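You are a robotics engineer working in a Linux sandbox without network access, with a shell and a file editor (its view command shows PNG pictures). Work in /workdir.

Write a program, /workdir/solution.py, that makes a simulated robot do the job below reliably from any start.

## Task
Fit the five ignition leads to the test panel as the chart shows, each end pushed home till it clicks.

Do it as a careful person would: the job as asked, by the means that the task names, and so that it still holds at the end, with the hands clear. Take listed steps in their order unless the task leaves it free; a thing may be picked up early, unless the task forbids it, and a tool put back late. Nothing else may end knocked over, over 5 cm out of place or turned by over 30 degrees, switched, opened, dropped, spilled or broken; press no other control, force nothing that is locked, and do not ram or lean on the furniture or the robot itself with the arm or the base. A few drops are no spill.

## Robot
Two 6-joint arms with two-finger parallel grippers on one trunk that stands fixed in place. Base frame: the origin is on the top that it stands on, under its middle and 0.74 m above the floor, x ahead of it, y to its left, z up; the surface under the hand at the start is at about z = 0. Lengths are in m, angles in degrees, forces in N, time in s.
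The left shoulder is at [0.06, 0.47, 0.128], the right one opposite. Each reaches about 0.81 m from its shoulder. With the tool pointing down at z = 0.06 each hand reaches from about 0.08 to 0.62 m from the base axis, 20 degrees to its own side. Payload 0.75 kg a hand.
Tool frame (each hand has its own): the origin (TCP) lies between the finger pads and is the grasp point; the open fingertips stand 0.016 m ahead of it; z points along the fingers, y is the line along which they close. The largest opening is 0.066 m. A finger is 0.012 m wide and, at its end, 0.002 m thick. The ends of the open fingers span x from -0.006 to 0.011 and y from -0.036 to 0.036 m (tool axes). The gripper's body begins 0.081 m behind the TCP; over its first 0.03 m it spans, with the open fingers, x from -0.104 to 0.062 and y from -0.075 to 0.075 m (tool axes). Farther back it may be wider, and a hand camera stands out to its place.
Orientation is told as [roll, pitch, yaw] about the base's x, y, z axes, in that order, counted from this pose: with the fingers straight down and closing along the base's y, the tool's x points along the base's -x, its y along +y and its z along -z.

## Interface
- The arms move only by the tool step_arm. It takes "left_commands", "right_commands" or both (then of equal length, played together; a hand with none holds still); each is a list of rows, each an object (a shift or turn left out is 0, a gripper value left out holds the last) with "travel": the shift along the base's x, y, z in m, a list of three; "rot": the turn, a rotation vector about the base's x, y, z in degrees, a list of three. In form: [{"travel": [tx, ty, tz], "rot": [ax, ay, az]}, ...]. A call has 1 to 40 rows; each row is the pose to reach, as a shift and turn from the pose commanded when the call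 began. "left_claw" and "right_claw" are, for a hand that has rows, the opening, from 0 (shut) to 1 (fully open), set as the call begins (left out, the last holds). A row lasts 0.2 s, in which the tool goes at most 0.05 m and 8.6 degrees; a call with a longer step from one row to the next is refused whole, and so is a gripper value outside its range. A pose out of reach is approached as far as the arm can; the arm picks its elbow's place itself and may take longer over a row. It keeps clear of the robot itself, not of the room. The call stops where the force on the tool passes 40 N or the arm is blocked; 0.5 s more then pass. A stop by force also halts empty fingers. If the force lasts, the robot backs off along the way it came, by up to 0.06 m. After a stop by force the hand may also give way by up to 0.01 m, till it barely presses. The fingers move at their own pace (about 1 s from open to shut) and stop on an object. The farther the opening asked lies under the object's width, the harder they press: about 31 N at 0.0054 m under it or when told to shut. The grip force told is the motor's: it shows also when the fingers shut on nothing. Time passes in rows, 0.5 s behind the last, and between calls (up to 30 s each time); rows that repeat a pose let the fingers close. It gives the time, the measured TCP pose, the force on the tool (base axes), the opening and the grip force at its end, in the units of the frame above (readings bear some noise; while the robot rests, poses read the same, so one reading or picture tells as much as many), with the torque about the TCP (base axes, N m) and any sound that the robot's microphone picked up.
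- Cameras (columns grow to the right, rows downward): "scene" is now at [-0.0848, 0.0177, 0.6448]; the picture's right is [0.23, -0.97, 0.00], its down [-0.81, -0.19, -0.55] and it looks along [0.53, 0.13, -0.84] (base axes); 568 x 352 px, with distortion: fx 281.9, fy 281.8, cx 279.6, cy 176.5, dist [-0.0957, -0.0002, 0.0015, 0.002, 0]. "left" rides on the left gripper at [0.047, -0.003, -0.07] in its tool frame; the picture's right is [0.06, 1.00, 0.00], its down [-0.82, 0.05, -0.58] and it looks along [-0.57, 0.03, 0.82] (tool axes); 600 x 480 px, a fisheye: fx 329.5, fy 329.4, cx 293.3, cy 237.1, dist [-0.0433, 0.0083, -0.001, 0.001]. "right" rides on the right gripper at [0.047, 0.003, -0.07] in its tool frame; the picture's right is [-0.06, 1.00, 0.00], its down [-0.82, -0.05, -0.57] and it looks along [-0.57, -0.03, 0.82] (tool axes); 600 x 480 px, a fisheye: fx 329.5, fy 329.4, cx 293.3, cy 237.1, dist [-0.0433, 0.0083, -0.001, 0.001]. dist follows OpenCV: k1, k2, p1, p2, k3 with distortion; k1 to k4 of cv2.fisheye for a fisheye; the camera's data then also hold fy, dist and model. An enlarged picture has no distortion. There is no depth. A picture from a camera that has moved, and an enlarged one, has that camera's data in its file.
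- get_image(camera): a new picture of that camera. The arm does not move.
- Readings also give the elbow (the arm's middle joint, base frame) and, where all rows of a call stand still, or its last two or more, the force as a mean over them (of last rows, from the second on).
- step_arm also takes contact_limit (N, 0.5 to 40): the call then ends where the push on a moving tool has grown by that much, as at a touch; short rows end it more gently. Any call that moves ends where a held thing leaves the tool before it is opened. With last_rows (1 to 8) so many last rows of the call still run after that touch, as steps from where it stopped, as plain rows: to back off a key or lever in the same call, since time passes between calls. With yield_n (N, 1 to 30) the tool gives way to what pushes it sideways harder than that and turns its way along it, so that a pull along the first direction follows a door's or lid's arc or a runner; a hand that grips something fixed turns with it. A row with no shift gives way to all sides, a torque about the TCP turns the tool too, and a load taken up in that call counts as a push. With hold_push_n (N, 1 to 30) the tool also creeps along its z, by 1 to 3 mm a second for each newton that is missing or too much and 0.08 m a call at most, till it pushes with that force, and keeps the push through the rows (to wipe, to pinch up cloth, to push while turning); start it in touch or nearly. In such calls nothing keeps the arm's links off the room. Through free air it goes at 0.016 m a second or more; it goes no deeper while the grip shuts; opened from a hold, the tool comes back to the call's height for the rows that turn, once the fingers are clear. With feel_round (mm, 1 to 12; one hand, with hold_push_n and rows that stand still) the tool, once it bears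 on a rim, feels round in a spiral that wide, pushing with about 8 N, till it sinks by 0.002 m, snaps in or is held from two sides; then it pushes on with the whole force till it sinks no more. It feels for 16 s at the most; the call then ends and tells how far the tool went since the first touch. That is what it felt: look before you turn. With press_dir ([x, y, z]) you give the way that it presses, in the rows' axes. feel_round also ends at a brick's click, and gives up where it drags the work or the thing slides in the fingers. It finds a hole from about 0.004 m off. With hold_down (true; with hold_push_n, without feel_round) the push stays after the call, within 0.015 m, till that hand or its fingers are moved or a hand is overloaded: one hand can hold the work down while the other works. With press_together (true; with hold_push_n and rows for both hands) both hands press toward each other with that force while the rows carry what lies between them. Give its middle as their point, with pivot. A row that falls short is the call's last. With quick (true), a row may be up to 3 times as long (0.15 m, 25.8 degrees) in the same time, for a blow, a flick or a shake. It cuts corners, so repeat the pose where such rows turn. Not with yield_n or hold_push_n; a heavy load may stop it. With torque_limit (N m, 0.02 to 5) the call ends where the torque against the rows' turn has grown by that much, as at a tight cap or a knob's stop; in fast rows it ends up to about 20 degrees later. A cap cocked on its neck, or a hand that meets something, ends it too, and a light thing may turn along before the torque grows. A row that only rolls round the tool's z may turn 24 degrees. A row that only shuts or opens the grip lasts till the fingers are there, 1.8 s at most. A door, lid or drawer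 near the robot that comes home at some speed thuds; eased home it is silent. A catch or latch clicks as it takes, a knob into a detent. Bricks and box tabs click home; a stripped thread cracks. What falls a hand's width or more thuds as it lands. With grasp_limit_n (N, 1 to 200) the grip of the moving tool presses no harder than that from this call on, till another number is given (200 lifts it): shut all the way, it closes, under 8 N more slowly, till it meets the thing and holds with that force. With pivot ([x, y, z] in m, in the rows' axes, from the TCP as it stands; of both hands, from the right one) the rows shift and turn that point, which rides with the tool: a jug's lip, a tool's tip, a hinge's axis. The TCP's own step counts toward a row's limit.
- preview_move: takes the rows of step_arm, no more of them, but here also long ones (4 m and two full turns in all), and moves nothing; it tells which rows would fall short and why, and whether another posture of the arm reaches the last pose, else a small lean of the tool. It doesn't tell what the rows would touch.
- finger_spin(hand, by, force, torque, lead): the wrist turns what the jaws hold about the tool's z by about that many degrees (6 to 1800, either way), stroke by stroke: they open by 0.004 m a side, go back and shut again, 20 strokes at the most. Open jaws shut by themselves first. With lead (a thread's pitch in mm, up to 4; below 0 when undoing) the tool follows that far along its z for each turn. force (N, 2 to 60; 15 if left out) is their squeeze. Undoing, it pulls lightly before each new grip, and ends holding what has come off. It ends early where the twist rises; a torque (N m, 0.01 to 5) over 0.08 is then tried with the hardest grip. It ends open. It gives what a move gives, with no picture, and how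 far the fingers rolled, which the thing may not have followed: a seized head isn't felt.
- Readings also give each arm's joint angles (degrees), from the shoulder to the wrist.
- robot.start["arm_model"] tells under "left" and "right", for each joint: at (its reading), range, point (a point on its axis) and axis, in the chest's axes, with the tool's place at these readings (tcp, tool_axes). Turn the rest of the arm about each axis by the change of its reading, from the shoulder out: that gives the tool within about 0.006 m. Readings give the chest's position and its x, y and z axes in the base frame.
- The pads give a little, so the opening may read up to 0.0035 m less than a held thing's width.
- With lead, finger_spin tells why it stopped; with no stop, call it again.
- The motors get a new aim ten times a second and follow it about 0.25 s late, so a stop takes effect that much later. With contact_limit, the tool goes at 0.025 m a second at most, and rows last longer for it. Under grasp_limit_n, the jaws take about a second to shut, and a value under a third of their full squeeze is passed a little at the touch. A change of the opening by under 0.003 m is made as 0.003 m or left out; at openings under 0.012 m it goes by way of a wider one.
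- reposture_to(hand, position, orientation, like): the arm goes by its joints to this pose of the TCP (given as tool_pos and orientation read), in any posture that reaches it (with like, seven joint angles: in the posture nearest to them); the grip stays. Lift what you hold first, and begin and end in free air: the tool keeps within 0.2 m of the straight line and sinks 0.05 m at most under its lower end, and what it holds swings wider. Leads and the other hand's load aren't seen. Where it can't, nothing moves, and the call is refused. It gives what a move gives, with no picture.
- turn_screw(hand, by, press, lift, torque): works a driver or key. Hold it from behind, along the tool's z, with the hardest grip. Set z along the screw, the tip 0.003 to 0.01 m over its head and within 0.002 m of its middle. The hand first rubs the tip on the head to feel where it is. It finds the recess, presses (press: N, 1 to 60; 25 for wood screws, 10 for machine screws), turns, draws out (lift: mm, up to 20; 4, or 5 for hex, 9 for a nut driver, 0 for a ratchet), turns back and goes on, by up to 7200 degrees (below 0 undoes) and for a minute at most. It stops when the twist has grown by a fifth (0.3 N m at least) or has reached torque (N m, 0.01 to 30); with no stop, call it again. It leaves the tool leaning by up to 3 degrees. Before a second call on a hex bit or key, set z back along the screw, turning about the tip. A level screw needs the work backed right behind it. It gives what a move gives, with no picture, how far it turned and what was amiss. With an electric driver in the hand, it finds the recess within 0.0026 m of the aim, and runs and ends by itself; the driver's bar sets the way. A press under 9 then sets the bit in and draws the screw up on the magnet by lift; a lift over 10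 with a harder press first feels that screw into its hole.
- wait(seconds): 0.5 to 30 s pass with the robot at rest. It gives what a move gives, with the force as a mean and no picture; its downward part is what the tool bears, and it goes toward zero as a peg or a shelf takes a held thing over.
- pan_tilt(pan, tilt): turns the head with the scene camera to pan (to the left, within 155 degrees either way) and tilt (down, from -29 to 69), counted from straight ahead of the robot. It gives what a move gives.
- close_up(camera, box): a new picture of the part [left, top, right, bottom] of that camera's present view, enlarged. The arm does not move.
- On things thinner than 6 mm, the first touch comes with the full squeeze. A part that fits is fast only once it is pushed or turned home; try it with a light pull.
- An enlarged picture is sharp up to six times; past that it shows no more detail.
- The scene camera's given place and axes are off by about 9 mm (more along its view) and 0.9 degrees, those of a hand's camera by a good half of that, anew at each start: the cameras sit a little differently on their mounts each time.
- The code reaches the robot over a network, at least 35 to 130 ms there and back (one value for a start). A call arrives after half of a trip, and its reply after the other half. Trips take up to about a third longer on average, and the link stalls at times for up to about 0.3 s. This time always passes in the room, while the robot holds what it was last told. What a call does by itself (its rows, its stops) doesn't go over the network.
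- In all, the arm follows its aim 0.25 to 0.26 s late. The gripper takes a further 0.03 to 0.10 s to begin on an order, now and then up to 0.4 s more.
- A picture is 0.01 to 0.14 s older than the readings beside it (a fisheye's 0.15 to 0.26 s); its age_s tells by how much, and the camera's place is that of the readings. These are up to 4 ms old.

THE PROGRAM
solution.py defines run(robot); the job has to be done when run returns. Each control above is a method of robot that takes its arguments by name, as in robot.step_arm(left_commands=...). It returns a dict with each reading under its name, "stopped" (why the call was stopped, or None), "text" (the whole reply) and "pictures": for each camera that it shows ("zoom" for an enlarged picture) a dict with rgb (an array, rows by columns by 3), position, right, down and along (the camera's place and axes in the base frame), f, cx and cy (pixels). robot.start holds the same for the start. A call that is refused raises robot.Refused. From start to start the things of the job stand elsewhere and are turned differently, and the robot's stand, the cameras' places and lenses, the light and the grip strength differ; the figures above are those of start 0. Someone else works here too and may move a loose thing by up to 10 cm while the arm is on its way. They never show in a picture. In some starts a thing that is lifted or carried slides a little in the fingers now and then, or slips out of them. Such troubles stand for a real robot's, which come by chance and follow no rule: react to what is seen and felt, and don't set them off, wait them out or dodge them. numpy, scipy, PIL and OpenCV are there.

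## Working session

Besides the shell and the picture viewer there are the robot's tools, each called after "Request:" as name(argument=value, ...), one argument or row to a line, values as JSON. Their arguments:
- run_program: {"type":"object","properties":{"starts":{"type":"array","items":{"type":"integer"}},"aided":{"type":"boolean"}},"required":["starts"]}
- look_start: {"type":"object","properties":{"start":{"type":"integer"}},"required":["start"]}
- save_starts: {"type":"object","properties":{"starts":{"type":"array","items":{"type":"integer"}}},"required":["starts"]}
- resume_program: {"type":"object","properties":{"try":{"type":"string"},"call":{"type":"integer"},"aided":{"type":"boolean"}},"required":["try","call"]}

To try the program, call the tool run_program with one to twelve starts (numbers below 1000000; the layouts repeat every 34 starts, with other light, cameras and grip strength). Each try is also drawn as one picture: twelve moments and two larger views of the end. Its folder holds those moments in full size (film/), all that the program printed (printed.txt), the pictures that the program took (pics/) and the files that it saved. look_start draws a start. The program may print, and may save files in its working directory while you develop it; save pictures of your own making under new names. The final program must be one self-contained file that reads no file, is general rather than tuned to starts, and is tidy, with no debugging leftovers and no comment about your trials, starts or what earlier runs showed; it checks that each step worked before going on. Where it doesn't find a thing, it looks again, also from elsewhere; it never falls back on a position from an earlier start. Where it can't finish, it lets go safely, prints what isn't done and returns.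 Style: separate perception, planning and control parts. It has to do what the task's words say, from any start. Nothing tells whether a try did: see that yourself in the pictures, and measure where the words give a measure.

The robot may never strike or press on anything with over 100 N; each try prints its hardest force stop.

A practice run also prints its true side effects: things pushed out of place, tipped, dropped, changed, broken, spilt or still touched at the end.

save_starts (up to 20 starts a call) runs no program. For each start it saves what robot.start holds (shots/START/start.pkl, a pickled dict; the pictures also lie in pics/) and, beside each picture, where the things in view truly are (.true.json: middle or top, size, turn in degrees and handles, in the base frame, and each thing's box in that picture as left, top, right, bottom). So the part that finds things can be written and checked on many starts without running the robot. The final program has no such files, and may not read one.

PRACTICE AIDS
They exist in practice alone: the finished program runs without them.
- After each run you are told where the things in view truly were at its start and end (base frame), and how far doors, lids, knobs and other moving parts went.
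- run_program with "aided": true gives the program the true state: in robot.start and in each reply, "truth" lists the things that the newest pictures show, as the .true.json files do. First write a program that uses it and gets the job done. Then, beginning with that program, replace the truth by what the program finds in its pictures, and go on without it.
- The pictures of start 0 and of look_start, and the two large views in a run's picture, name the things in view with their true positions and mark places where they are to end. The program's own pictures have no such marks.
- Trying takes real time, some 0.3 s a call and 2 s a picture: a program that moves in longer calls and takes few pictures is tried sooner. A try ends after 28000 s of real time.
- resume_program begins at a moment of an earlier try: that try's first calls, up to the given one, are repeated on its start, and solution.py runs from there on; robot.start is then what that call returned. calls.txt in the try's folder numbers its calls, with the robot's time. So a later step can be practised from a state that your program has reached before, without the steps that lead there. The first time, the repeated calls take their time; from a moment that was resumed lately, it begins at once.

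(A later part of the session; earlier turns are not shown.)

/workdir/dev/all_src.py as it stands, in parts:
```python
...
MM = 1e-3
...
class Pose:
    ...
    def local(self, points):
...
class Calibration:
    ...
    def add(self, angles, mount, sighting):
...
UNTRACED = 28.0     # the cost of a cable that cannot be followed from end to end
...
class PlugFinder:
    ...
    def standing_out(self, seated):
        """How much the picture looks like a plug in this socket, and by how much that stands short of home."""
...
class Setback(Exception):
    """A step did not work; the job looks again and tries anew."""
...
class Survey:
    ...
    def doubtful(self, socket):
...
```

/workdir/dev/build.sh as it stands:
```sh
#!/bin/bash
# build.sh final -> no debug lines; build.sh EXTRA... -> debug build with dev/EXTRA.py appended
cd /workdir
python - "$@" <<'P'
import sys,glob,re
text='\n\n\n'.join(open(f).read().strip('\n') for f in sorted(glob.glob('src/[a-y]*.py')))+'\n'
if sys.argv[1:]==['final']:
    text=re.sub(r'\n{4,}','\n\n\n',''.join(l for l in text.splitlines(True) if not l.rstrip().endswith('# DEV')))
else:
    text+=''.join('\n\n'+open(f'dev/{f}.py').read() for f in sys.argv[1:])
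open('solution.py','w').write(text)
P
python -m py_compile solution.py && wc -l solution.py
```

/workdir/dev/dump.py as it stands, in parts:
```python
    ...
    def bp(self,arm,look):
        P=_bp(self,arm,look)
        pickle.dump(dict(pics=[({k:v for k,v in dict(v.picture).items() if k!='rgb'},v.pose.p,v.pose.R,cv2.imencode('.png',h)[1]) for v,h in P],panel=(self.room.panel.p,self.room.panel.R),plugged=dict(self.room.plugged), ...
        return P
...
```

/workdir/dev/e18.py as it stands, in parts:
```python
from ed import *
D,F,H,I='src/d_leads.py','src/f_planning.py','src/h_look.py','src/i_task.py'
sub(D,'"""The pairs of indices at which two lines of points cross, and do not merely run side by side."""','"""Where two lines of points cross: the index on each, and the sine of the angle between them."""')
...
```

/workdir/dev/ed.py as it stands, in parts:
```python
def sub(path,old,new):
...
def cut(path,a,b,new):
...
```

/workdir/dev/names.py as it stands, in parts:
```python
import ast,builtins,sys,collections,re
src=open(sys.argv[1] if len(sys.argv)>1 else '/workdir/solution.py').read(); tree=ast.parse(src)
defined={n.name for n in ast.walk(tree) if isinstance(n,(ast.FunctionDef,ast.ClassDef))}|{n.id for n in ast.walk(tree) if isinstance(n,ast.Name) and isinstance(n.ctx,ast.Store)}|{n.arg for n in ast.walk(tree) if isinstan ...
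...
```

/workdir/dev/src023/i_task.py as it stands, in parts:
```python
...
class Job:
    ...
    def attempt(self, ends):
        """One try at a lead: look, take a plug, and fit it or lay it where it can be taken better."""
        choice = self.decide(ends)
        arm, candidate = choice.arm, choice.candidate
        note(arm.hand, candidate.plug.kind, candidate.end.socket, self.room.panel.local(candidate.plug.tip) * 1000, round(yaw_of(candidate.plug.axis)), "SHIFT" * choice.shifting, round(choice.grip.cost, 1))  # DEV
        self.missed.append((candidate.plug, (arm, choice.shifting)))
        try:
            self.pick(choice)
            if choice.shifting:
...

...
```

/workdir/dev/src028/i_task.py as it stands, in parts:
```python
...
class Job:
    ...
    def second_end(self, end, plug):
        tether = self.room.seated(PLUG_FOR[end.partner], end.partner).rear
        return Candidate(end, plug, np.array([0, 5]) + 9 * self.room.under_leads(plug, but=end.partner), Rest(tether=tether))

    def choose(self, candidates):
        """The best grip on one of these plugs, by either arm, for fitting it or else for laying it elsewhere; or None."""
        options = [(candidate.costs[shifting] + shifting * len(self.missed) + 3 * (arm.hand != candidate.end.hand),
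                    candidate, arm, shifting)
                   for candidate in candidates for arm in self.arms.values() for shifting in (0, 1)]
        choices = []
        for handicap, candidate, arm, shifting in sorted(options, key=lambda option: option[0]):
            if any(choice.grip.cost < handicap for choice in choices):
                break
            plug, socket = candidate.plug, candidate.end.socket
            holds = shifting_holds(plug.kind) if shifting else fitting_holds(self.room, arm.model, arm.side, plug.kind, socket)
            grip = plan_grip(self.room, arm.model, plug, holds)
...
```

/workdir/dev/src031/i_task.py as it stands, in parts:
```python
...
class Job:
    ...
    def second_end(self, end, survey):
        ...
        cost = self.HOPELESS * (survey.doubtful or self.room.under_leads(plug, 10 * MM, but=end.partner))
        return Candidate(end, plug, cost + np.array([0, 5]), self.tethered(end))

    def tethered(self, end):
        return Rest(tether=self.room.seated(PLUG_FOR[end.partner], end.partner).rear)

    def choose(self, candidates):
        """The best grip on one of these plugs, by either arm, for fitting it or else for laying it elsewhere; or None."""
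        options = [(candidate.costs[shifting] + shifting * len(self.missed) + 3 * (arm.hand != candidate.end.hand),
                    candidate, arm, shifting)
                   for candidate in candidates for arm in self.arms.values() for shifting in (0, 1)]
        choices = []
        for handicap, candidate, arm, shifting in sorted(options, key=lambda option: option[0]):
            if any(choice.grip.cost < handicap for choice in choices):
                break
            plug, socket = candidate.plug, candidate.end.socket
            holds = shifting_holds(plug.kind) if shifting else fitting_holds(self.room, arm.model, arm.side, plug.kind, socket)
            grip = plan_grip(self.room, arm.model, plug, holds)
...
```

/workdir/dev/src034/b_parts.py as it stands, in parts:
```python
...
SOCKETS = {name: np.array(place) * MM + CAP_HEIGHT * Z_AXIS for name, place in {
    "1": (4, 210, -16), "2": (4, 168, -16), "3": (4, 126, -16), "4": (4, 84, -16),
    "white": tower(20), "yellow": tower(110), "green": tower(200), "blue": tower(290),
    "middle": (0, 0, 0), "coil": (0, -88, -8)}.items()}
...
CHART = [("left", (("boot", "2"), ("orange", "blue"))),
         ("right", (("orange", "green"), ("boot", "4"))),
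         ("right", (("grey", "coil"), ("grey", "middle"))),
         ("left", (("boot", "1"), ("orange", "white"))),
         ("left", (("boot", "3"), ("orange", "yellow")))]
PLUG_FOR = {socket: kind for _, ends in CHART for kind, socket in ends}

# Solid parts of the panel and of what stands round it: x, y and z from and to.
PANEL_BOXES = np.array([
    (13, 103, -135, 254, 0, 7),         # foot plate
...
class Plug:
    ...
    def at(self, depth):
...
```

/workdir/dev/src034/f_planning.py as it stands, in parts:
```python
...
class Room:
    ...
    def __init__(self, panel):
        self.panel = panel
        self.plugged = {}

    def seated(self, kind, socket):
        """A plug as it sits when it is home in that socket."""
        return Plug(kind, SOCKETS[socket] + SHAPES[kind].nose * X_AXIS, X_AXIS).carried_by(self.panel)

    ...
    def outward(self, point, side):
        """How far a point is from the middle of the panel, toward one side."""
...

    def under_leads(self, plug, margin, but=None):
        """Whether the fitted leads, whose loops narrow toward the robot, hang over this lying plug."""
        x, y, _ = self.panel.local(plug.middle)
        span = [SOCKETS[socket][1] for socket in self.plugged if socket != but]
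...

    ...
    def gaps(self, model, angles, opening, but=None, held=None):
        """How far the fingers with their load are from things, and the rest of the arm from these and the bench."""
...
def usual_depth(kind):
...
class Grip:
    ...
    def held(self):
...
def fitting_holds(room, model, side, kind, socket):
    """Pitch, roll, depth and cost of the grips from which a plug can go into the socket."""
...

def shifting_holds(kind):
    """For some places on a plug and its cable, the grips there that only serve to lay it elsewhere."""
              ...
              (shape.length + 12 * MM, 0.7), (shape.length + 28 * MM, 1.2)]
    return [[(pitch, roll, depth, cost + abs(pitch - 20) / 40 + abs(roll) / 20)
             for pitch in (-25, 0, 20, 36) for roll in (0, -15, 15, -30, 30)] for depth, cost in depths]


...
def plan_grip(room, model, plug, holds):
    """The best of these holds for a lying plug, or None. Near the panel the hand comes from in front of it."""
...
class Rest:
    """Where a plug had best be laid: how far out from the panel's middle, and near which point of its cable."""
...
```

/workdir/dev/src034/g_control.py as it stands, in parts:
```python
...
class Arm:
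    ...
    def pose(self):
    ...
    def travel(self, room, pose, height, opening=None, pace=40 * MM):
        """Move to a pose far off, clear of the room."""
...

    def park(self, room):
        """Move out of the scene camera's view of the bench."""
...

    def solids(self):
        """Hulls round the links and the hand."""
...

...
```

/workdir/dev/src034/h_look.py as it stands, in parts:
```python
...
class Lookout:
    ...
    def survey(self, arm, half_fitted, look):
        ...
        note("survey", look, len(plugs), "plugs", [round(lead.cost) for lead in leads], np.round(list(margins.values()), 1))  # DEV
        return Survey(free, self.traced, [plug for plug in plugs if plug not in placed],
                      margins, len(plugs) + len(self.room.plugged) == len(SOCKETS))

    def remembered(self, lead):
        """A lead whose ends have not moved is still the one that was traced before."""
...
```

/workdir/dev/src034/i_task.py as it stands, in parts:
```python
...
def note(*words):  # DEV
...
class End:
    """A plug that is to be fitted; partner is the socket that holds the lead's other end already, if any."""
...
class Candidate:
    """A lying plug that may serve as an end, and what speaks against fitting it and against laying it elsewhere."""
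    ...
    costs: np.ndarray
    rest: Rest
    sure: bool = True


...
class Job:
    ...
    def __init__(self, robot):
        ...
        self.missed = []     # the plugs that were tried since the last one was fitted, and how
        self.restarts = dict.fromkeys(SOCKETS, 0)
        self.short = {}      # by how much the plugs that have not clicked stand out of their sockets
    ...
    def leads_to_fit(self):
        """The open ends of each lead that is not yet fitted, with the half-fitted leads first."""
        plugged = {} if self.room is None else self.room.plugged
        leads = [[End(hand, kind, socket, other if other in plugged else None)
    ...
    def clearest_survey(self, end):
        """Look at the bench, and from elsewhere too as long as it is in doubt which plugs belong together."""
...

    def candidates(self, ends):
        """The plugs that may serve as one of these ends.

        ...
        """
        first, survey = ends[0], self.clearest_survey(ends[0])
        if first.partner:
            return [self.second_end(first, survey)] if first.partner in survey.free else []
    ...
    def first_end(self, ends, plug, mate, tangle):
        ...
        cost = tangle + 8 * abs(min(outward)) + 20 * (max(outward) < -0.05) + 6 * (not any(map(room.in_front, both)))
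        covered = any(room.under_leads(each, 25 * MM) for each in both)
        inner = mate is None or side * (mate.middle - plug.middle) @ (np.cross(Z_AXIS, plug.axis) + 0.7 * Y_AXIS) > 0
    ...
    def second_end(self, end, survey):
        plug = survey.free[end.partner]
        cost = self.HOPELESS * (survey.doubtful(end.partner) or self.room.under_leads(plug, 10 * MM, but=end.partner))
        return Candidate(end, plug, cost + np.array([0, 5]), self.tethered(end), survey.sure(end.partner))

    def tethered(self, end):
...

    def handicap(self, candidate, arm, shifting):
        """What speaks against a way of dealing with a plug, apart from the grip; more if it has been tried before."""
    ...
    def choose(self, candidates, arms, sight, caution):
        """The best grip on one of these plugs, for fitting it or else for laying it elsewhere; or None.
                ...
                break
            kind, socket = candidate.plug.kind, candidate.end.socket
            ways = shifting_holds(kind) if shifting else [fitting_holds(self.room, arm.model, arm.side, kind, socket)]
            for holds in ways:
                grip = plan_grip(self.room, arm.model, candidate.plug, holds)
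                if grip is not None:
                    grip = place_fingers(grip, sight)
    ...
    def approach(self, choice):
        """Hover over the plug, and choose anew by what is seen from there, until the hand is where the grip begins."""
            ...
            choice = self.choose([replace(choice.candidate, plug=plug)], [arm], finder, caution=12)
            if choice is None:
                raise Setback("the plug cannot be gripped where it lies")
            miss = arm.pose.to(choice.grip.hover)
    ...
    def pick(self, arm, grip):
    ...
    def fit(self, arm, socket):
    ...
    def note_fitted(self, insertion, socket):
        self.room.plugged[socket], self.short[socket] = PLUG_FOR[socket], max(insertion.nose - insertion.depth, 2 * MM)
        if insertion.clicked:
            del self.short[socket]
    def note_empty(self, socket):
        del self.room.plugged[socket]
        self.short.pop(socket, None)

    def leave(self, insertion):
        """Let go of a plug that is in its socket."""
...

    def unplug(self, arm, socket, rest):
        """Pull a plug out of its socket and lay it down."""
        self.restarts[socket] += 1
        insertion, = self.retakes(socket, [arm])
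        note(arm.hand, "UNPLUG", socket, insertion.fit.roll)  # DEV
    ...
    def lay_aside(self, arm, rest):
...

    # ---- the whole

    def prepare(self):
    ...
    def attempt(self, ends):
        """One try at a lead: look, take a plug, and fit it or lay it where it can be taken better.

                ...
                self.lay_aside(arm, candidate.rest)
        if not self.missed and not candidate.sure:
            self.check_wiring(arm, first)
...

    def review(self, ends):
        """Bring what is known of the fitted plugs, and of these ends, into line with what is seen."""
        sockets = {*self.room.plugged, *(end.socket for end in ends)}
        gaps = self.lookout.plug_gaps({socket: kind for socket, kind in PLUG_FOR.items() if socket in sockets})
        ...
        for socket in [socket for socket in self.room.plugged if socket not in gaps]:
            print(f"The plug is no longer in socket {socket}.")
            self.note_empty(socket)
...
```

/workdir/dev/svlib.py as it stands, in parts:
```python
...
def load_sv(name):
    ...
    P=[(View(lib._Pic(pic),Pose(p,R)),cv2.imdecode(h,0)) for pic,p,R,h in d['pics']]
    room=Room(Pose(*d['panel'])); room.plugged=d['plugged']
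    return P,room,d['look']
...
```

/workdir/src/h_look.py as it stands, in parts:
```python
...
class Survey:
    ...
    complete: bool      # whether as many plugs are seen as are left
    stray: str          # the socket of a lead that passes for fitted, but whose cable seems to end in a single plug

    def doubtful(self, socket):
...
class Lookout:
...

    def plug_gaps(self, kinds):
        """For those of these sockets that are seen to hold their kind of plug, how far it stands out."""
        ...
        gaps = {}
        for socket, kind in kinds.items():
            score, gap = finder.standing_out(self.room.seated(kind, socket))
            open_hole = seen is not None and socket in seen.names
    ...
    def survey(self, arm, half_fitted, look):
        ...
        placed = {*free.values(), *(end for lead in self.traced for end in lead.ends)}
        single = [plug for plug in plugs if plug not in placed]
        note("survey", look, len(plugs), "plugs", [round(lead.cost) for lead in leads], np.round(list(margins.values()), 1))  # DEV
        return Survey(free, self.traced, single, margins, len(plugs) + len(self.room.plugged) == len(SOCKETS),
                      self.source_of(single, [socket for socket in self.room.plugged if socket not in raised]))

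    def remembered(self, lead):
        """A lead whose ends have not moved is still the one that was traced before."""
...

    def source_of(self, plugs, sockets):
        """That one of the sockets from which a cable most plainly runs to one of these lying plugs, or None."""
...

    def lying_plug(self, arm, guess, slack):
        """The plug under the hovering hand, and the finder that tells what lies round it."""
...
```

```bash
cd /workdir && python - <<'E'
import sys; sys.path.insert(0,'dev')
from ed import *
p='src/b_parts.py'
sub(p,'''PLUG_FOR = {socket: kind for _, ends in CHART for kind, socket in ends}
''','''PLUG_FOR = {socket: kind for _, ends in CHART for kind, socket in ends}
HAND_FOR = {socket: hand for hand, ends in CHART for _, socket in ends}
SPARK_PLUG_FOR = {socket: dict(ends).get("boot") for _, ends in CHART for _, socket in ends}
''')
p='src/i_task.py'
sub(p,'''    rest: Rest
    sure: bool = True
''','''    rest: Rest
''')
sub(p,'''    def candidates(self, ends):
''','''    def candidates(self, ends, survey):
''')
sub(p,'''        first, survey = ends[0], self.clearest_survey(ends[0])
''','''        first = ends[0]
''')
cut(p,'        return Candidate(end, plug, cost + np.array([0, 5]), self.tethered(end)','    def handicap(','''        tether = self.room.seated(PLUG_FOR[end.partner], end.partner).rear
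        return Candidate(end, plug, cost + np.array([0, 5]), Rest(tether=tether))

    def to_undo(self, end, survey, choice):
        """The socket, if any, whose plug had better be pulled out and towed into the open.

        That is so for a half-fitted lead whose free end cannot be told or taken. It is also so where the cable
        from a pair of sockets ends on the bench, in a plug whose mate neither looking nor towing has brought to light.
        """
        if end.partner:
            return end.partner if choice is None or choice.cost > self.HOPELESS else None
        return SPARK_PLUG_FOR.get(survey.stray) if survey.complete or len(self.missed) > 2 else None

''')
sub(p,'''    def unplug(self, arm, socket, rest):
        """Pull a plug out of its socket and lay it down."""
        self.restarts[socket] += 1
''','''    def unplug(self, socket):
        """Pull a plug out of its socket and tow its lead outward."""
        arm, rest = self.arms[HAND_FOR[socket]], Rest(self.TOWS[self.restarts[socket]])
        self.restarts[socket] += 1
''')
cut(p,'''        """One try at a lead: look''','''        if choice is None:
            raise Setback("no plug for it''','''        """One try at a lead: look, take a plug, and fit it or lay it where it can be taken better."""
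        survey = self.clearest_survey(ends[0])
        choice = self.choose(self.candidates(ends, survey), self.arms.values(), self.lookout.bench, caution=1.5)
        socket = self.to_undo(ends[0], survey, choice)
        if socket and self.restarts[socket] < len(self.TOWS):
            return self.unplug(socket)
''')
cut(p,'''        if not self.missed and not candidate.sure:''','''    def review(''','\n')
sub(p,'''            kind, socket = candidate.plug.kind, candidate.end.socket
            ways = shifting_holds(kind) if shifting else [fitting_holds(self.room, arm.model, arm.side, kind, socket)]
            for holds in ways:
                grip = plan_grip(self.room, arm.model, candidate.plug, holds)
''','''            if shifting:
                ways = shifting_holds(self.room, candidate.plug)
            else:
                ways = [fitting_holds(self.room, arm.model, arm.side, candidate.plug.kind, candidate.end.socket)]
            for holds in ways:
                grip = plan_grip(self.room, arm.model, candidate.plug, holds)
''')
p='src/f_planning.py'
cut(p,'def shifting_holds(','    return [[(pitch, roll, depth, cost + abs','''def shifting_holds(room, plug):
    """For some places on a lying plug, the grips there that only serve to lay it elsewhere.

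    Its cable will do as well, except where that of a fitted lead might be taken for it.
    """
    shape = plug.shape
    depths = [(usual_depth(plug.kind), 0.0), (shape.nose + 6 * MM, 0.5)]
    if not any(room.under_leads(point, 25 * MM) for point in (plug.rear, plug.at(shape.length + 28 * MM))):
        depths += [(shape.length + 12 * MM, 0.7), (shape.length + 28 * MM, 1.2)]
''')
sub(p,'''    def under_leads(self, plug, margin, but=None):
        """Whether the fitted leads, whose loops narrow toward the robot, hang over this lying plug."""
        x, y, _ = self.panel.local(plug.middle)''','''    def under_leads(self, point, margin, but=None):
        """Whether the fitted leads, whose loops narrow toward the robot, hang over this point of the bench."""
        x, y, _ = self.panel.local(point)''')
p='src/i_task.py'
sub(p,'room.under_leads(each, 25 * MM)','room.under_leads(each.middle, 25 * MM)')
sub(p,'''        cost = self.HOPELESS * (survey.doubtful(end.partner) or self.room.under_leads(plug, 10 * MM, but=end.partner))
''','''        covered = self.room.under_leads(plug.middle, 10 * MM, but=end.partner)
        cost = self.HOPELESS * (survey.doubtful(end.partner) or covered)
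''')
E
grep -n "\.hand\b" src/i_task.py; grep -n "seated(" src/*.py | cut -c1-170
```

```text
69:            survey = self.lookout.survey(self.arms[end.hand], half_fitted, look)
103:        room, side = self.room, SIDES[ends[0].hand]
138:        return candidate.costs[shifting] + shifting * len(self.missed) + 3 * (arm.hand != candidate.end.hand) + repeats
272:        note(insertion.arm.hand, "PRESS", socket, insertion.fit.roll, self.short[socket])  # DEV
285:        note(arm.hand, "UNPLUG", socket, insertion.fit.roll)  # DEV
339:        note(arm.hand, candidate.plug.kind, candidate.end.socket, self.room.panel.local(candidate.plug.tip) * 1000, round(yaw_of(candidate.plug.axis)), "SHIFT" * choice.shifting, round(choice.cost, 1))  # DEV
393:                print(f"The {arm.hand} arm stays where it is: {setback}")
src/f_planning.py:45:    def seated(self, kind, socket):
src/f_planning.py:50:        return [self.seated(kind, socket) for socket, kind in self.plugged.items() if socket != but]
src/f_planning.py:165:    seated = room.seated(held.kind, socket)
src/h_look.py:146:            score, gap = finder.standing_out(self.room.seated(kind, socket))
src/h_look.py:177:        return {socket: self.bench.shadow(self.room.seated(PLUG_FOR[socket], socket)) for socket in sockets}
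src/i_task.py:113:        socket = room.outward(room.seated(end.kind, end.socket).tip, side)
src/i_task.py:122:        tether = self.room.seated(PLUG_FOR[end.partner], end.partner).rear
src/i_task.py:209:        seated = self.room.seated(arm.held.kind, socket)
src/i_task.py:247:        seated = self.room.seated(PLUG_FOR[socket], socket)
```

```bash
cd /workdir && cat /tmp/bash_jobs.1000/46c526f67563/stdout; cat /tmp/o0.txt /tmp/o1.txt | sort | grep "STRAY \[\]" | cut -c1-170 | awk -F_ '{k=$1 $2; if (c[k]++<14) print}'
```

```text
031_start58_393 2 2 new [('o', -38, 19, -170)] old [('o', -33, 19, 10)]
031_start63_349 0 4 new [('b', -109, 67, -71)] old [('b', -107, 64, 109)]
031_start63_391 0 4 new [('b', -111, 130, -62)] old [('b', -112, 133, 122)]
031_start63_395 1 4 new [('b', -112, 131, -59)] old [('b', -111, 131, 127)]
031_start88_266 0 3 new [('b', -95, 346, 52)] old [('b', -93, 348, -130)]
032_start104_190 1 6 new [('b', -51, 262, 165)] old [('b', -59, 266, -18)]
032_start92_603 1 1 new [('o', -75, 45, 117)] old [('o', -94, 72, -50)]
033_start160_495 1 4 new [('o', -108, 210, -6)] old [('o', -107, 210, 171)]
033_start160_505 3 4 new [('o', -97, 202, 169)] old [('o', -135, 226, 1)]
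033_start160_542 0 3 new [('o', -97, 204, 168)] old [('o', -93, 203, -10)]
033_start160_573 0 2 new [('o', -95, 202, -9)] old [('o', -99, 203, 169)]
034_start156_233 0 3 new [('b', -102, 341, 75)] old [('b', -101, 347, -109)]
034_start156_237 1 3 new [('b', -100, 344, 82)] old [('b', -99, 348, -92)]
034_start228_252 0 3 new [('b', -145, 269, -25)] old [('b', -146, 270, 154)]
done 526
done 526
      2 031_start58
      1 031_start63
      4 031_start65
      4 032_start104
      4 033_start138
      3 034_start154
     63 034_start156
      5 034_start172
031_start58_357 2 STRAY [] True 2 0 [('orange', '4', 14), ('orange', '1', 14)]
031_start58_434 2 STRAY [] False 1 0 [('orange', '4', 15), ('orange', '1', 15)]
031_start63_091 0 STRAY [] True 2 3 [('boot', 'blue', 15), ('orange', '2', 11)]
031_start65_178 0 STRAY [] True 2 2 [('orange', '4', 16)]
031_start65_196 0 STRAY [] True 2 2 [('orange', '4', 12)]
031_start65_249 0 STRAY [] True 2 1 [('orange', '4', 13)]
032_start104_117 1 STRAY [] False 2 2 [('orange', '2', 9)]
032_start104_190 1 STRAY [] False 3 1 [('orange', '2', 9)]
032_start104_388 1 STRAY [] False 1 0 [('orange', '1', 11)]
032_start104_398 3 STRAY [] False 1 0 [('orange', '1', 4)]
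033_start138_107 1 STRAY [] False 2 2 [('orange', '2', 10)]
033_start138_181 1 STRAY [] False 1 2 [('orange', '2', 10)]
033_start138_413 1 STRAY [] False 1 0 [('orange', '1', 13)]
033_start138_423 3 STRAY [] False 1 0 [('orange', '1', 4)]
034_start156_281 0 STRAY [] False 1 0 [('orange', '2', 3), ('orange', '4', 3), ('orange', '1', 2)]
034_start156_285 1 STRAY [] False 1 0 [('orange', '2', 4), ('orange', '4', 6), ('orange', '1', 2)]
034_start156_290 2 STRAY [] False 1 0 [('orange', '2', 6), ('orange', '4', 6), ('orange', '1', 3)]
034_start156_295 3 STRAY [] False 1 0 [('orange', '2', 7), ('orange', '4', 4)]
034_start156_311 0 STRAY [] False 1 0 [('orange', '1', 3)]
034_start156_315 1 STRAY [] False 1 0 [('orange', '1', 2)]
034_start156_320 2 STRAY [] False 1 0 [('orange', '2', 5), ('orange', '1', 3)]
034_start156_325 3 STRAY [] False 1 0 [('orange', '1', 9)]
034_start156_341 0 STRAY [] False 1 0 [('orange', '4', 15), ('orange', '1', 3)]
034_start156_345 1 STRAY [] False 1 0 [('orange', '1', 3)]
034_start156_350 2 STRAY [] False 1 0 [('orange', '2', 6), ('orange', '1', 3)]
034_start156_355 3 STRAY [] False 1 0 [('orange', '1', 10)]
034_start156_371 0 STRAY [] False 1 0 [('orange', '1', 3)]
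034_start156_375 1 STRAY [] False 1 0 [('orange', '1', 2)]
034_start172_107 1 STRAY [] False 2 2 [('orange', '2', 10)]
034_start172_183 1 STRAY [] False 3 1 [('orange', '2', 10)]
034_start172_340 0 STRAY [] False 1 0 [('orange', '1', 10)]
034_start172_344 1 STRAY [] False 1 0 [('orange', '1', 8)]
034_start172_354 3 STRAY [] False 1 0 [('orange', '1', 3)]
```

```bash
cd /workdir && python dev/dec.py 031_start63 | cut -c1-600; cd dev; python or3.py 031_start88_266,b,-95,346,52 034_start228_252,b,-145,269,-25; cp ../view/m1.png ../view/m2.png; cd ..; python dev/svp.py 3 031_start63:35,65,91
```

```text
031_start63 [34]l:b>2(30,275,-27) [63]l:o>bl(-1,324,26) [91]l:UNPLUG-blue [122]l:o>bl(-74,274,78) [177]r:PRESS-blue [191]r:o>gr(74,-259,18) [216]r:b>4(-67,-174,-41) [248]r:g>~(20,-196,-32) =>fit !fingers_have_not [262]r:g>~(18,-198,-32) =>fit [278]r:g>co(37,-166,6) [304]r:g>mi(-76,-230,-53) [332]l:o>~(-112,261,67) =>fit L1 [355]l:o>~(-0,441,51) =>fit [375]l:o>~(43,436,30) =>fit L1 [397]l:b>1(-96,95,-64) !plug_is_not [425]l:b>1(-116,68,-68) L3 [468]l:o>wh(15,414,25) [499]l:b>3(74,399,16) [533]l:o>ye(-92,336,78)
031_start88_266,b,-95,346,52 [(0.68, array([0.5, 0.5, 0.6])), (0.92, array([0.8, 0.9, 1.1]))]
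034_start228_252,b,-145,269,-25 [(0.6, array([0.1, 0.1, 0.2])), (0.63, array([0.3, 0.4, 0.5]))]
```

View /workdir/view/m2.png

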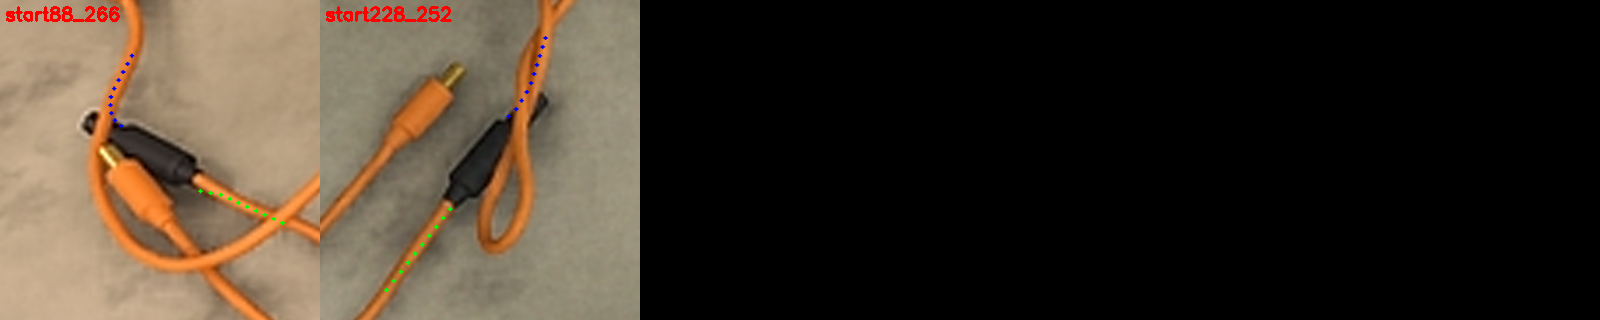

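View /workdir/view/m1.png

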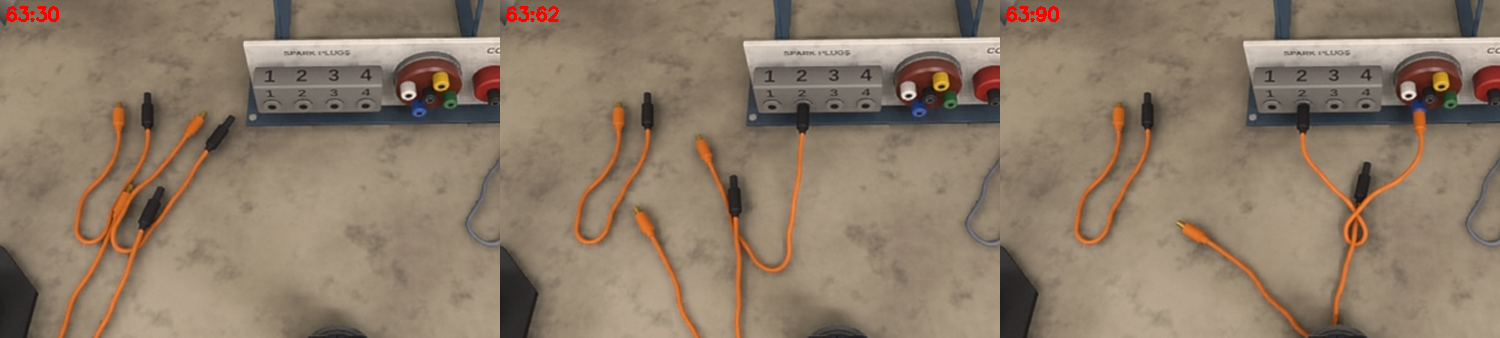

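```bash
cd /workdir && python - <<'E'
import sys,re; sys.path.insert(0,'dev')
from ed import *
p='src/h_look.py'
sub(p,'''    stray: str          # the socket of a lead that passes for fitted, but whose cable seems to end in a single plug
''','''    strays: list        # the sockets of leads that pass for fitted, but whose cables seem to end in single plugs
''')
sub(p,'self.source_of(single,','self.sources(single,')
cut(p,'    def source_of(','    def lying_plug(','''    def sources(self, plugs, sockets):
        """Those of the sockets from which a cable seems to run to one of these lying plugs, the plainest first."""
        raised = {end: socket for socket, end in self.raised_ends(sockets if plugs else []).items()}
        leads = sorted(self.bench.leads(plugs, list(raised)), key=lambda lead: lead.cost)
        found = [raised[lead.ends[1]] for lead in leads if lead.ends[1] in raised and lead.cost < UNTRACED / 2]
        if found: note("  strays", found)  # DEV
        return list(dict.fromkeys(found))

''')
sub(p,'self.room.seated(PLUG_FOR[socket], socket)','self.room.seated(socket)')
sub(p,'''    def plug_gaps(self, kinds):''','''    def plug_gaps(self, sockets):''')
sub(p,'''        for socket, kind in kinds.items():
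            score, gap = finder.standing_out(self.room.seated(kind, socket))''','''        for socket in sockets:
            score, gap = finder.standing_out(self.room.seated(socket))''')
p='src/f_planning.py'
sub(p,'''        self.plugged = {}

    def seated(self, kind, socket):
        """A plug as it sits when it is home in that socket."""
''','''        self.plugged = set()

    def seated(self, socket):
        """A plug as it sits when it is home in that socket."""
        kind = PLUG_FOR[socket]
''')
sub(p,'[self.seated(kind, socket) for socket, kind in self.plugged.items() if socket != but]','[self.seated(socket) for socket in self.plugged if socket != but]')
sub(p,'room.seated(held.kind, socket)','room.seated(socket)')
p='src/i_task.py'
sub(p,'room.seated(end.kind, end.socket)','room.seated(end.socket)')
sub(p,'''        tether = self.room.seated(PLUG_FOR[end.partner], end.partner).rear
        return Candidate(end, plug, cost + np.array([0, 5]), Rest(tether=tether))
''','''        return Candidate(end, plug, cost + np.array([0, 5]), Rest(tether=self.room.seated(end.partner).rear))
''')
sub(p,'self.room.seated(arm.held.kind, socket)','self.room.seated(socket)')
sub(p,'self.room.seated(PLUG_FOR[socket], socket)','self.room.seated(socket)')
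sub(p,'plugged = {} if self.room is None','plugged = set() if self.room is None')
sub(p,'''        self.room.plugged[socket], self.short[socket] = PLUG_FOR[socket], max(insertion.nose - insertion.depth, 2 * MM)
''','''        self.room.plugged.add(socket)
        self.short[socket] = max(insertion.nose - insertion.depth, 2 * MM)
''')
sub(p,'        del self.room.plugged[socket]\n','        self.room.plugged.remove(socket)\n')
cut(p,'        sockets = {*self.room.plugged, *(end','''            print(f"The plug is no longer in''','''        gaps = self.lookout.plug_gaps(sorted(self.room.plugged | {end.socket for end in ends}))
        for socket, gap in gaps.items():
            if socket not in self.room.plugged or gap > self.STANDS_OUT:
                self.room.plugged.add(socket)
                self.short[socket] = gap
        for socket in sorted(self.room.plugged - set(gaps)):
''')
cut(p,'''        That is so for a half-fitted''','    def handicap(','''        That is so for a half-fitted lead whose free end cannot be told or taken, and where a pair of sockets holds
        two leads: both cables end on the bench, or one does in a plug whose mate no towing has brought to light.
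        """
        if end.partner:
            return end.partner if choice is None or choice.cost > self.HOPELESS else None
        suspects = [SPARK_PLUG_FOR[socket] for socket in survey.strays]
        return next((socket for socket in suspects if suspects.count(socket) == 2 or len(self.missed) > 3), None)

''')
E
grep -n "plugged" src/*.py | cut -c1-150; dev/build.sh logproxy; python dev/names.py; cat dev/smoke.py; cd dev; python tw.py 034_start156_233 034_start156_237; cat jump.sh
```

```text
src/f_planning.py:43:        self.plugged = set()
src/f_planning.py:51:        return [self.seated(socket) for socket in self.plugged if socket != but]
src/f_planning.py:64:        span = [SOCKETS[socket][1] for socket in self.plugged if socket != but]
src/h_look.py:84:        names = [name for name in SOCKETS if name not in self.room.plugged]
src/h_look.py:149:            if score > (0.45 if open_hole else 0.25 if socket in self.room.plugged else 0.33):
src/h_look.py:172:        left = [kind for socket, kind in PLUG_FOR.items() if socket not in self.room.plugged]
src/h_look.py:197:        return Survey(free, self.traced, single, margins, len(plugs) + len(self.room.plugged) == len(SOCKETS),
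src/h_look.py:198:                      self.sources(single, [socket for socket in self.room.plugged if socket not in raised]))
src/i_task.py:58:        plugged = set() if self.room is None else self.room.plugged
src/i_task.py:59:        leads = [[End(hand, kind, socket, other if other in plugged else None)
src/i_task.py:60:                  for (kind, socket), (_, other) in (ends, ends[::-1]) if socket not in plugged]
src/i_task.py:228:        self.room.plugged.add(socket)
src/i_task.py:234:        self.room.plugged.remove(socket)
src/i_task.py:348:            if candidate.end.socket in self.room.plugged:
src/i_task.py:356:        gaps = self.lookout.plug_gaps(sorted(self.room.plugged | {end.socket for end in ends}))
src/i_task.py:358:            if socket not in self.room.plugged or gap > self.STANDS_OUT:
src/i_task.py:359:                self.room.plugged.add(socket)
src/i_task.py:361:        for socket in sorted(self.room.plugged - set(gaps)):
2401 solution.py
undefined set()
unused []
long [(2401, 148)]
import sys; sys.path.insert(0,'/workdir/dev')
from lib import *
import lib
R=Replay(sys.argv[1],int(sys.argv[2])); job=Job(R)
lib.note=lambda *w: print(R.i,*w) if w[0] in('left','right','survey','    cross','  grip','SETBACK') else None
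try: job.prepare(); job.work()
except (Done,Setback) as e: print(e)
034_start156_233 0 [('b', False, 32, 2)] 1 float32 float32
034_start156_237 1 [('b', False, 39, 2)] 1 float32 float32
#!/bin/bash
# jump.sh RUN CALL "plugged"
cd /workdir; echo "RESUME=('$1',$2); JUMP=('$1',$2,'$3')" > dev/_j.py; dev/build.sh logproxy resume jump _j
```

```bash
cd /workdir && cat dev/jump.py dev/resume.py; sed -n 255,266p runs/034_start156/calls.txt | cut -c1-120
```

```text
_prepare=Job.prepare
def _prep(self):
    """replay the logged calibration, then go on live from the resumed moment with a given set of fitted plugs"""
    run,call,plugged=JUMP
    R=_P._r; _prepare(self); R.i=R.stop
    for arm in self.arms.values():
        arm.take([r for n,k,r in R.log[:call+1] if n=='step_arm'][-1]); arm.aim=arm.angles; arm.slack=np.zeros(6)
    for s in plugged.split(): self.room.plugged[s]=PLUG_FOR[s]
Job.prepare=_prep


import glob as _glob
class _Pic(dict):
    def __missing__(s,k):
        if k=='rgb': return np.ascontiguousarray(cv2.imread(s['file'])[:,:,::-1])
        raise KeyError(k)
class _Switch(BaseException): pass
class _Resumed:
    """replays a logged run up to a call, then goes on with the robot"""
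    def __init__(s,robot,run,stop):
        s._r=robot; s.Refused=robot.Refused; s.i=0; s.stop=stop
        s.log=_pickle.load(open(f'/workdir/runs/{run}/log.pkl','rb'))
        files=iter(sorted(f for f in _glob.glob(f'/workdir/runs/{run}/pics/*.png') if '/000_' not in f))
        for i,(n,k,r) in enumerate(s.log[:stop+1]):
            for c,p in list(r.get('pictures',{}).items()):
                r['pictures'][c]=_Pic(p,file=next(files) if i else f'/workdir/runs/{run}/pics/000_{c}.png')
        s.start=s.log[0][2]
    def __getattr__(s,name):
        def f(**k):
            if s.i>=s.stop: return getattr(s._r,name)(**k)
            s.i+=1; n,kk,r=s.log[s.i]
            assert n==name,('diverged',s.i,n,name)
            return r
        return f
_run2=run
def run(robot): _run2(_Resumed(robot,*RESUME))
255 453.8 s step_arm
256 455.0 s step_arm
257 456.0 s step_arm
258 457.1 s step_arm
259 459.1 s step_arm
260 465.4 s step_arm
261 465.5 s close_up
262 465.8 s close_up
263 465.9 s close_up
264 472.0 s step_arm
265 472.1 s close_up
266 474.4 s step_arm
```

```bash
cd /workdir && sed -i 's/for s in plugged.split(): self.room.plugged\[s\]=PLUG_FOR\[s\]/self.room.plugged=set(plugged.split())/' dev/jump.py && sed -i "s/room.plugged=d\['plugged'\]/room.plugged=set(d['plugged'])/" dev/svlib.py && sed -i 's/plugged=dict(self.room.plugged)/plugged=set(self.room.plugged)/' dev/dump.py && dev/jump.sh 034_start156 261 "2 blue green 4 coil middle 1 white"
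```

```text
2446 solution.py
```

Request:
resume_program(
  try="034_start156",
  call=261,
)

```text
start 156: the program ran to its end; ended at 732 s after 146 calls; force stops 0; side effects: none; picture: runs/035_start156/film.png
truly, at the start (base frame, m): orange plug lead middle [0.273, 0.276, 0.003]; orange tower plug middle [0.394, 0.299, 0.008], turned -89.0 degrees; spark plug boot middle [0.395, 0.257, 0.009], turned -89.0 degrees; orange plug lead middle [0.447, 0.472, 0.007]; orange tower plug middle [0.546, 0.41, 0.008], turned -127.0 degrees; spark plug boot middle [0.522, 0.376, 0.009], turned -126.0 degrees; orange plug lead middle [0.351, 0.41, 0.003]; orange tower plug middle [0.44, 0.495, 0.008], turned -56.0 degrees; spark plug boot middle [0.463, 0.46, 0.009], turned -56.0 degrees; orange plug lead middle [0.325, -0.257, 0.003]; orange tower plug middle [0.445, -0.231, 0.008], turned -87.0 degrees; spark plug boot middle [0.447, -0.273, 0.009], turned -87.0 degrees; grey coil lead middle [0.34, -0.104, 0.003]; grey tower plug middle [0.456, -0.136, 0.008], turned -115.0 degrees; grey tower plug middle [0.438, -0.174, 0.008], turned -115.0 degrees; short shaft middle [0.37, -0.617, 0.046], turned -90.0 degrees
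truly, at the end (base frame, m): orange plug lead middle [0.351, 0.203, 0.04]; orange tower plug middle [0.423, 0.036, 0.049], turned -92.0 degrees; spark plug boot middle [0.35, 0.417, 0.009], turned 178.0 degrees; orange plug lead middle [0.312, 0.277, 0.023]; orange tower plug middle [0.43, 0.325, 0.008], turned -82.0 degrees; spark plug boot middle [0.427, 0.235, 0.062], turned -90.0 degrees; orange plug lead middle [0.35, 0.164, 0.066]; orange tower plug middle [0.424, 0.055, 0.088], turned -92.0 degrees; spark plug boot middle [0.442, 0.15, 0.014], turned 47.0 degrees; orange plug lead middle [0.316, 0.056, 0.049]; orange tower plug middle [0.424, -0.004, 0.067], turned -91.0 degrees; spark plug boot middle [0.427, 0.109, 0.062], turned -89.0 degrees; grey coil lead middle [0.313, -0.016, 0.057]; grey tower plug middle [0.423, -0.063, 0.07], turned -91.0 degrees; grey tower plug middle [0.424, 0.025, 0.078], turned -90.0 degrees; short shaft middle [0.37, -0.617, 0.046], turned -90.0 degrees
Giving up: the left arm was stopped in row 6 (left hand): the held thing left the tool; the commanded pose is now the measured one
Not done: no plug is home in 2, 3, yellow.
real 313 s, in calls 277 s, cpu 38 s
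```

```bash
cd /workdir && python dev/dec.py 035_start156; grep "strays\|UNPLUG\|SHIFT \|survey" runs/035_start156/notes.txt | cut -c1-110; tail -22 runs/035_start156/notes.txt | cut -c1-130
```

```text
035_start156 [31]l:o>~(-91,274,76) L3 [64]l:o>~(-76,336,57) L3 [94]l:o>~(7,274,8) L3 [124]l:o>~(-27,328,32) L3 [154]l:UNPLUG-2
[31] survey 0 2 plugs [10] []
[31] left orange yellow [-91.  273.7   7.5] 76 SHIFT 10.4
[50] survey 0 1 plugs [] []
[50]   strays ['1', '2', '4']
[54] survey 1 1 plugs [] []
[54]   strays ['1', '2', '4']
[59] survey 2 1 plugs [] []
[59]   strays ['1', '4', '2']
[64] survey 3 1 plugs [] []
[64]   strays ['4', '2']
[64] left orange yellow [-75.5 336.2   7.5] 57 SHIFT 15.1
[80] survey 0 1 plugs [] []
[80]   strays ['1', '2', '4']
[84] survey 1 1 plugs [] []
[84]   strays ['1']
[89] survey 2 1 plugs [] []
[89]   strays ['1', '2']
[94] survey 3 1 plugs [] []
[94]   strays ['4', '1', '2']
[94] left orange yellow [  6.9 274.1   7.5] 8 SHIFT 16.2
[110] survey 0 1 plugs [] []
[110]   strays ['1', '2', '4']
[114] survey 1 1 plugs [] []
[114]   strays ['1', '2', '4']
[119] survey 2 1 plugs [] []
[119]   strays ['1', '2']
[124] survey 3 1 plugs [] []
[124]   strays ['2', '4']
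[124] left orange yellow [-26.9 328.3   7.5] 32 SHIFT 17.3
[140] survey 0 1 plugs [] []
[140]   strays ['2', '1', '4']
[144] survey 1 1 plugs [] []
[144]   strays ['1', '2']
[149] survey 2 1 plugs [] []
[149]   strays ['1', '2']
[154] survey 3 1 plugs [] []
[154]   strays ['2', '1']
[154] left UNPLUG 2 0
[126]   lying [-5.1 -2.9  1.4] 0 [370.2 329.5   8.9]
[126]   grip 20 0 0.031 [5. 5.] 0.0 17.07 SHIFT
[128]   down [-0.8 -0.9 -0.7] [-1.8 -0.6  6.1]
[129]   shut 0.0129
[138]     gap 3 0.07 2 True
[138]     gap yellow 0.19 3 True
[140] survey 0 1 plugs [] []
[140]   strays ['2', '1', '4']
[144] survey 1 1 plugs [] []
[144]   strays ['1', '2']
[149] survey 2 1 plugs [] []
[149]   strays ['1', '2']
[154] survey 3 1 plugs [] []
[154]   strays ['2', '1']
[154] left UNPLUG 2 0
[158]    at [22.2  0.8 -1.1] [0.  0.2] [-3.4  4.1 -0.4] 
[161]    pull 0 [21.9 -0.1 -0.6] [-0.7 -0. ] [10.5 -8.2 -3. ] 
[162]    pull 3 [21.8 -0.2 -0.6] [-0.6 -0.3] [15.8 -8.4 -4.3] 
[163]    pull 6 [21.7 -0.2 -0.5] [-0.5 -0.4] [19.3 -7.7 -5.8] 
[164]    pull 10 [20.1 -0.2 -0.4] [-0.1 -0.3] [19.8 -7.1  0. ] 
[165]    pull 14 [ 8.2 -0.6 -0.7] [0.6 0.7] [14.4 -3.   1.3] 
[166]    pull 14 [-20.4 -17.3  -8.4] [ 1.8 -2.2] [ 4.5 -5.3 -0.1] pop
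```

View /workdir/runs/035_start156/film.png

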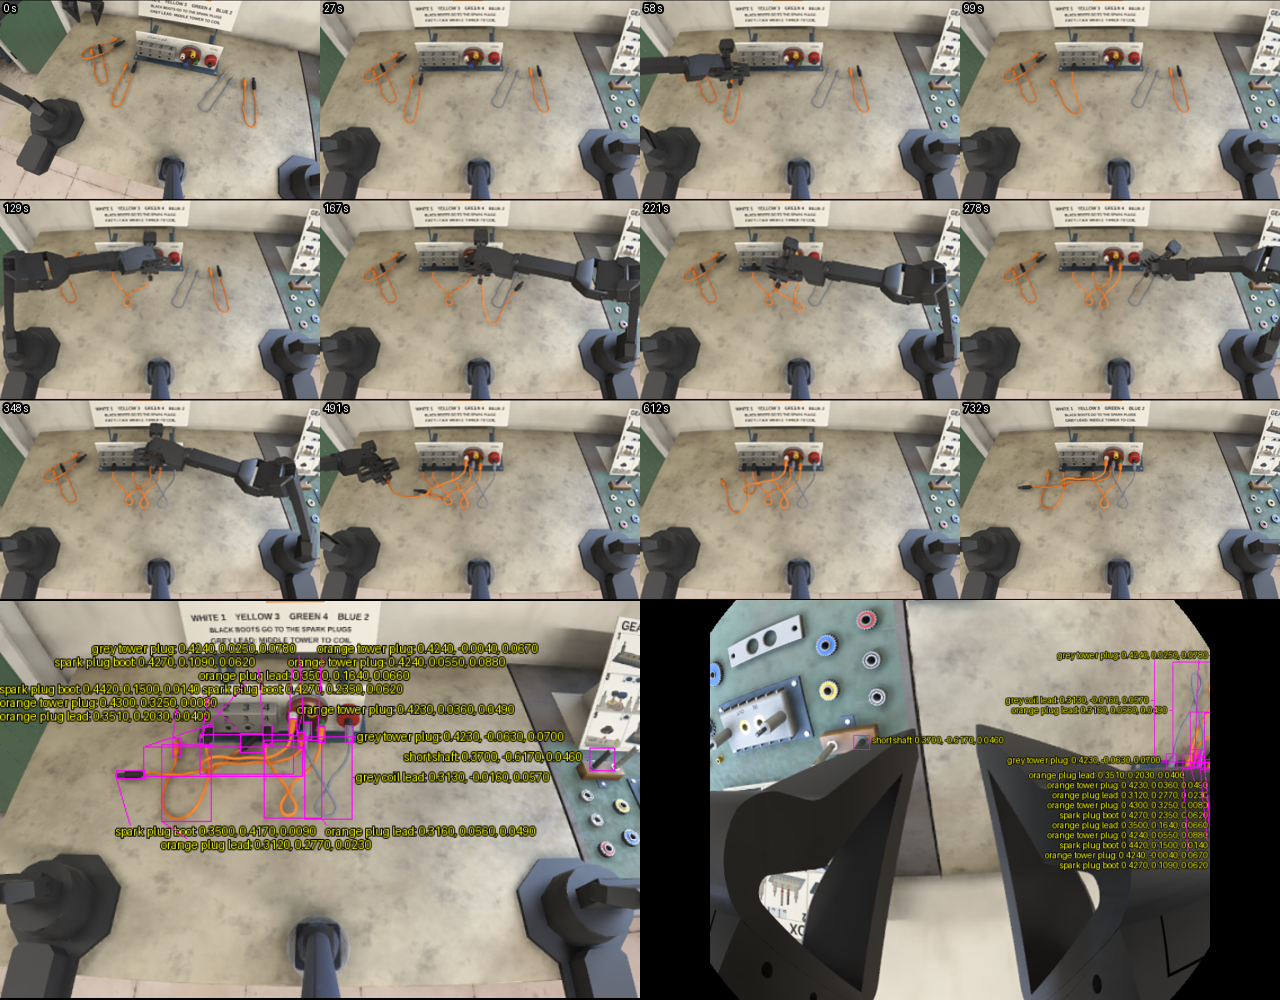

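```bash
cd /workdir && python - <<'E'
import sys,re; sys.path.insert(0,'dev')
from ed import *
p='src/h_look.py'
sub(p,'''    strays: list        # the sockets of leads that pass for fitted, but whose cables seem to end in single plugs
''','''    look: int           # how many looks before this one left a doubt
''')
cut(p,'''        single = [plug for plug in plugs if plug not in placed]''','''        note("survey"''','')
cut(p,'''        return Survey(free, self.traced, single''','''    def remembered(''','''        return Survey(free, self.traced, [plug for plug in plugs if plug not in placed],
                      margins, len(plugs) + len(self.room.plugged) == len(SOCKETS), look)

''')
cut(p,'    def sources(','    def lying_plug(','''    def stray_cables(self, arm, sockets):
        """From how many of these sockets the cable seems to run to a lying plug that has no mate on the bench."""
        single, raised = self.survey(arm, [], 0).single, list(self.raised_ends(sockets).values())
        leads = [lead for lead in self.bench.leads(single, raised) if lead.cost < UNTRACED - 10]
        note("  strays", sockets, [round(lead.cost) for lead in leads])  # DEV
        return sum(any(end in lead.ends for lead in leads) for end in raised)

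''')
p='src/b_parts.py'
cut(p,'HAND_FOR =','\n# Solid parts','')
p='src/i_task.py'
cut(p,'''        return Candidate(end, plug, cost + np.array([0, 5]), Rest(tether''','    def handicap(','''        return Candidate(end, plug, cost + np.array([0, 5]), self.tethered(end))

    def tethered(self, end):
        return Rest(tether=self.room.seated(end.partner).rear)

    def wrong_end(self):
        """A second end that was chosen in doubt and turns out to belong to another lead, or None.

        It shows by both cables ending on the bench, or one in a plug whose mate no towing has brought to light.
        """
        for end in self.unsure:
            if self.lookout.stray_cables(self.arms[end.hand], [end.socket, end.partner]) + (len(self.missed) > 2) >= 2:
                return end
        return None

''')
sub(p,'''        self.restarts = dict''','''        self.unsure = []     # the second ends that were fitted although the first look left a doubt
        self.restarts = dict''')
sub(p,'''    def unplug(self, socket):
        """Pull a plug out of its socket and tow its lead outward."""
        arm, rest = self.arms[HAND_FOR[socket]], Rest(self.TOWS[self.restarts[socket]])
''','''    def unplug(self, arm, socket, rest):
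        """Pull a plug out of its socket and lay it down."""
''')
sub(p,'''        self.short.pop(socket, None)
''','''        self.short.pop(socket, None)
        self.unsure = [end for end in self.unsure if socket not in (end.socket, end.partner)]
''')
cut(p,'''        """One try at a lead: look''','''    def review(''','''        """One try at a lead: look, take a plug, and fit it or lay it where it can be taken better.

        A half-fitted lead whose free end cannot be told or taken is pulled out and towed into the open.
        """
        first, survey = ends[0], self.clearest_survey(ends[0])
        wrong = self.wrong_end() if survey.single and not first.partner else None
        if wrong:
            print(f"Sockets {wrong.partner} and {wrong.socket} seem to hold two different leads.")
            return self.unplug(self.arms[wrong.hand], wrong.socket, self.tethered(wrong))
        choice = self.choose(self.candidates(ends, survey), self.arms.values(), self.lookout.bench, caution=1.5)
        hopeless = choice is None or choice.cost > self.HOPELESS
        if hopeless and first.partner and self.restarts[first.partner] < len(self.TOWS):
            return self.unplug(self.arms[first.hand], first.partner, Rest(self.TOWS[self.restarts[first.partner]]))
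        if choice is None:
            raise Setback("no plug for it is seen that can be gripped")
        self.handle(choice)
        if first.partner and not self.missed and (survey.look or not survey.sure(first.partner)):
            self.unsure.append(first)

''')
sub(p,'''    # ---- the whole
''','''    def handle(self, choice):
        """Take the chosen plug and fit it. If that is not the plan, or fails, lay it down again."""
        arm, candidate = choice.arm, choice.candidate
        note(arm.hand, candidate.plug.kind, candidate.end.socket, self.room.panel.local(candidate.plug.tip) * 1000, round(yaw_of(candidate.plug.axis)), "SHIFT" * choice.shifting, round(choice.cost, 1))  # DEV
        try:
            choice = self.approach(choice)
            self.pick(arm, choice.grip)
            if not choice.shifting:
                self.lookout.measure_hold(arm)
                self.fit(arm, candidate.end.socket)
        finally:
            if candidate.end.socket in self.room.plugged:
                self.missed = []
            else:
                self.missed.append((candidate.plug, (arm, choice.shifting)))
                self.lay_aside(arm, candidate.rest)

    # ---- the whole
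''')
p='src/g_control.py'
cut(p,'    def park(','    def solids(','''    def park(self, room, tries=3):
        """Move out of the scene camera's view of the bench, setting out anew after a stop."""
        try:
            if norm(self.pose.p - self.parking.p) > 0.04:
                self.travel(room, self.parking, 0.2)
        except Setback:
            if tries == 1:
                raise
            self.park(room, tries - 1)

''')
E
dev/build.sh logproxy; python dev/names.py; dev/jump.sh 034_start156 261 "2 blue green 4 coil middle 1 white"; python - <<'E'
s=open('/workdir/solution.py').read()
s=s.replace("    self.room.plugged=set(plugged.split())\n","    self.room.plugged=set(plugged.split()); self.unsure=[End('left','orange','white','1')]\n")
open('/workdir/solution.py','w').write(s)
E
```

```text
2418 solution.py
undefined set()
unused []
long [(2418, 148)]
2463 solution.py
```

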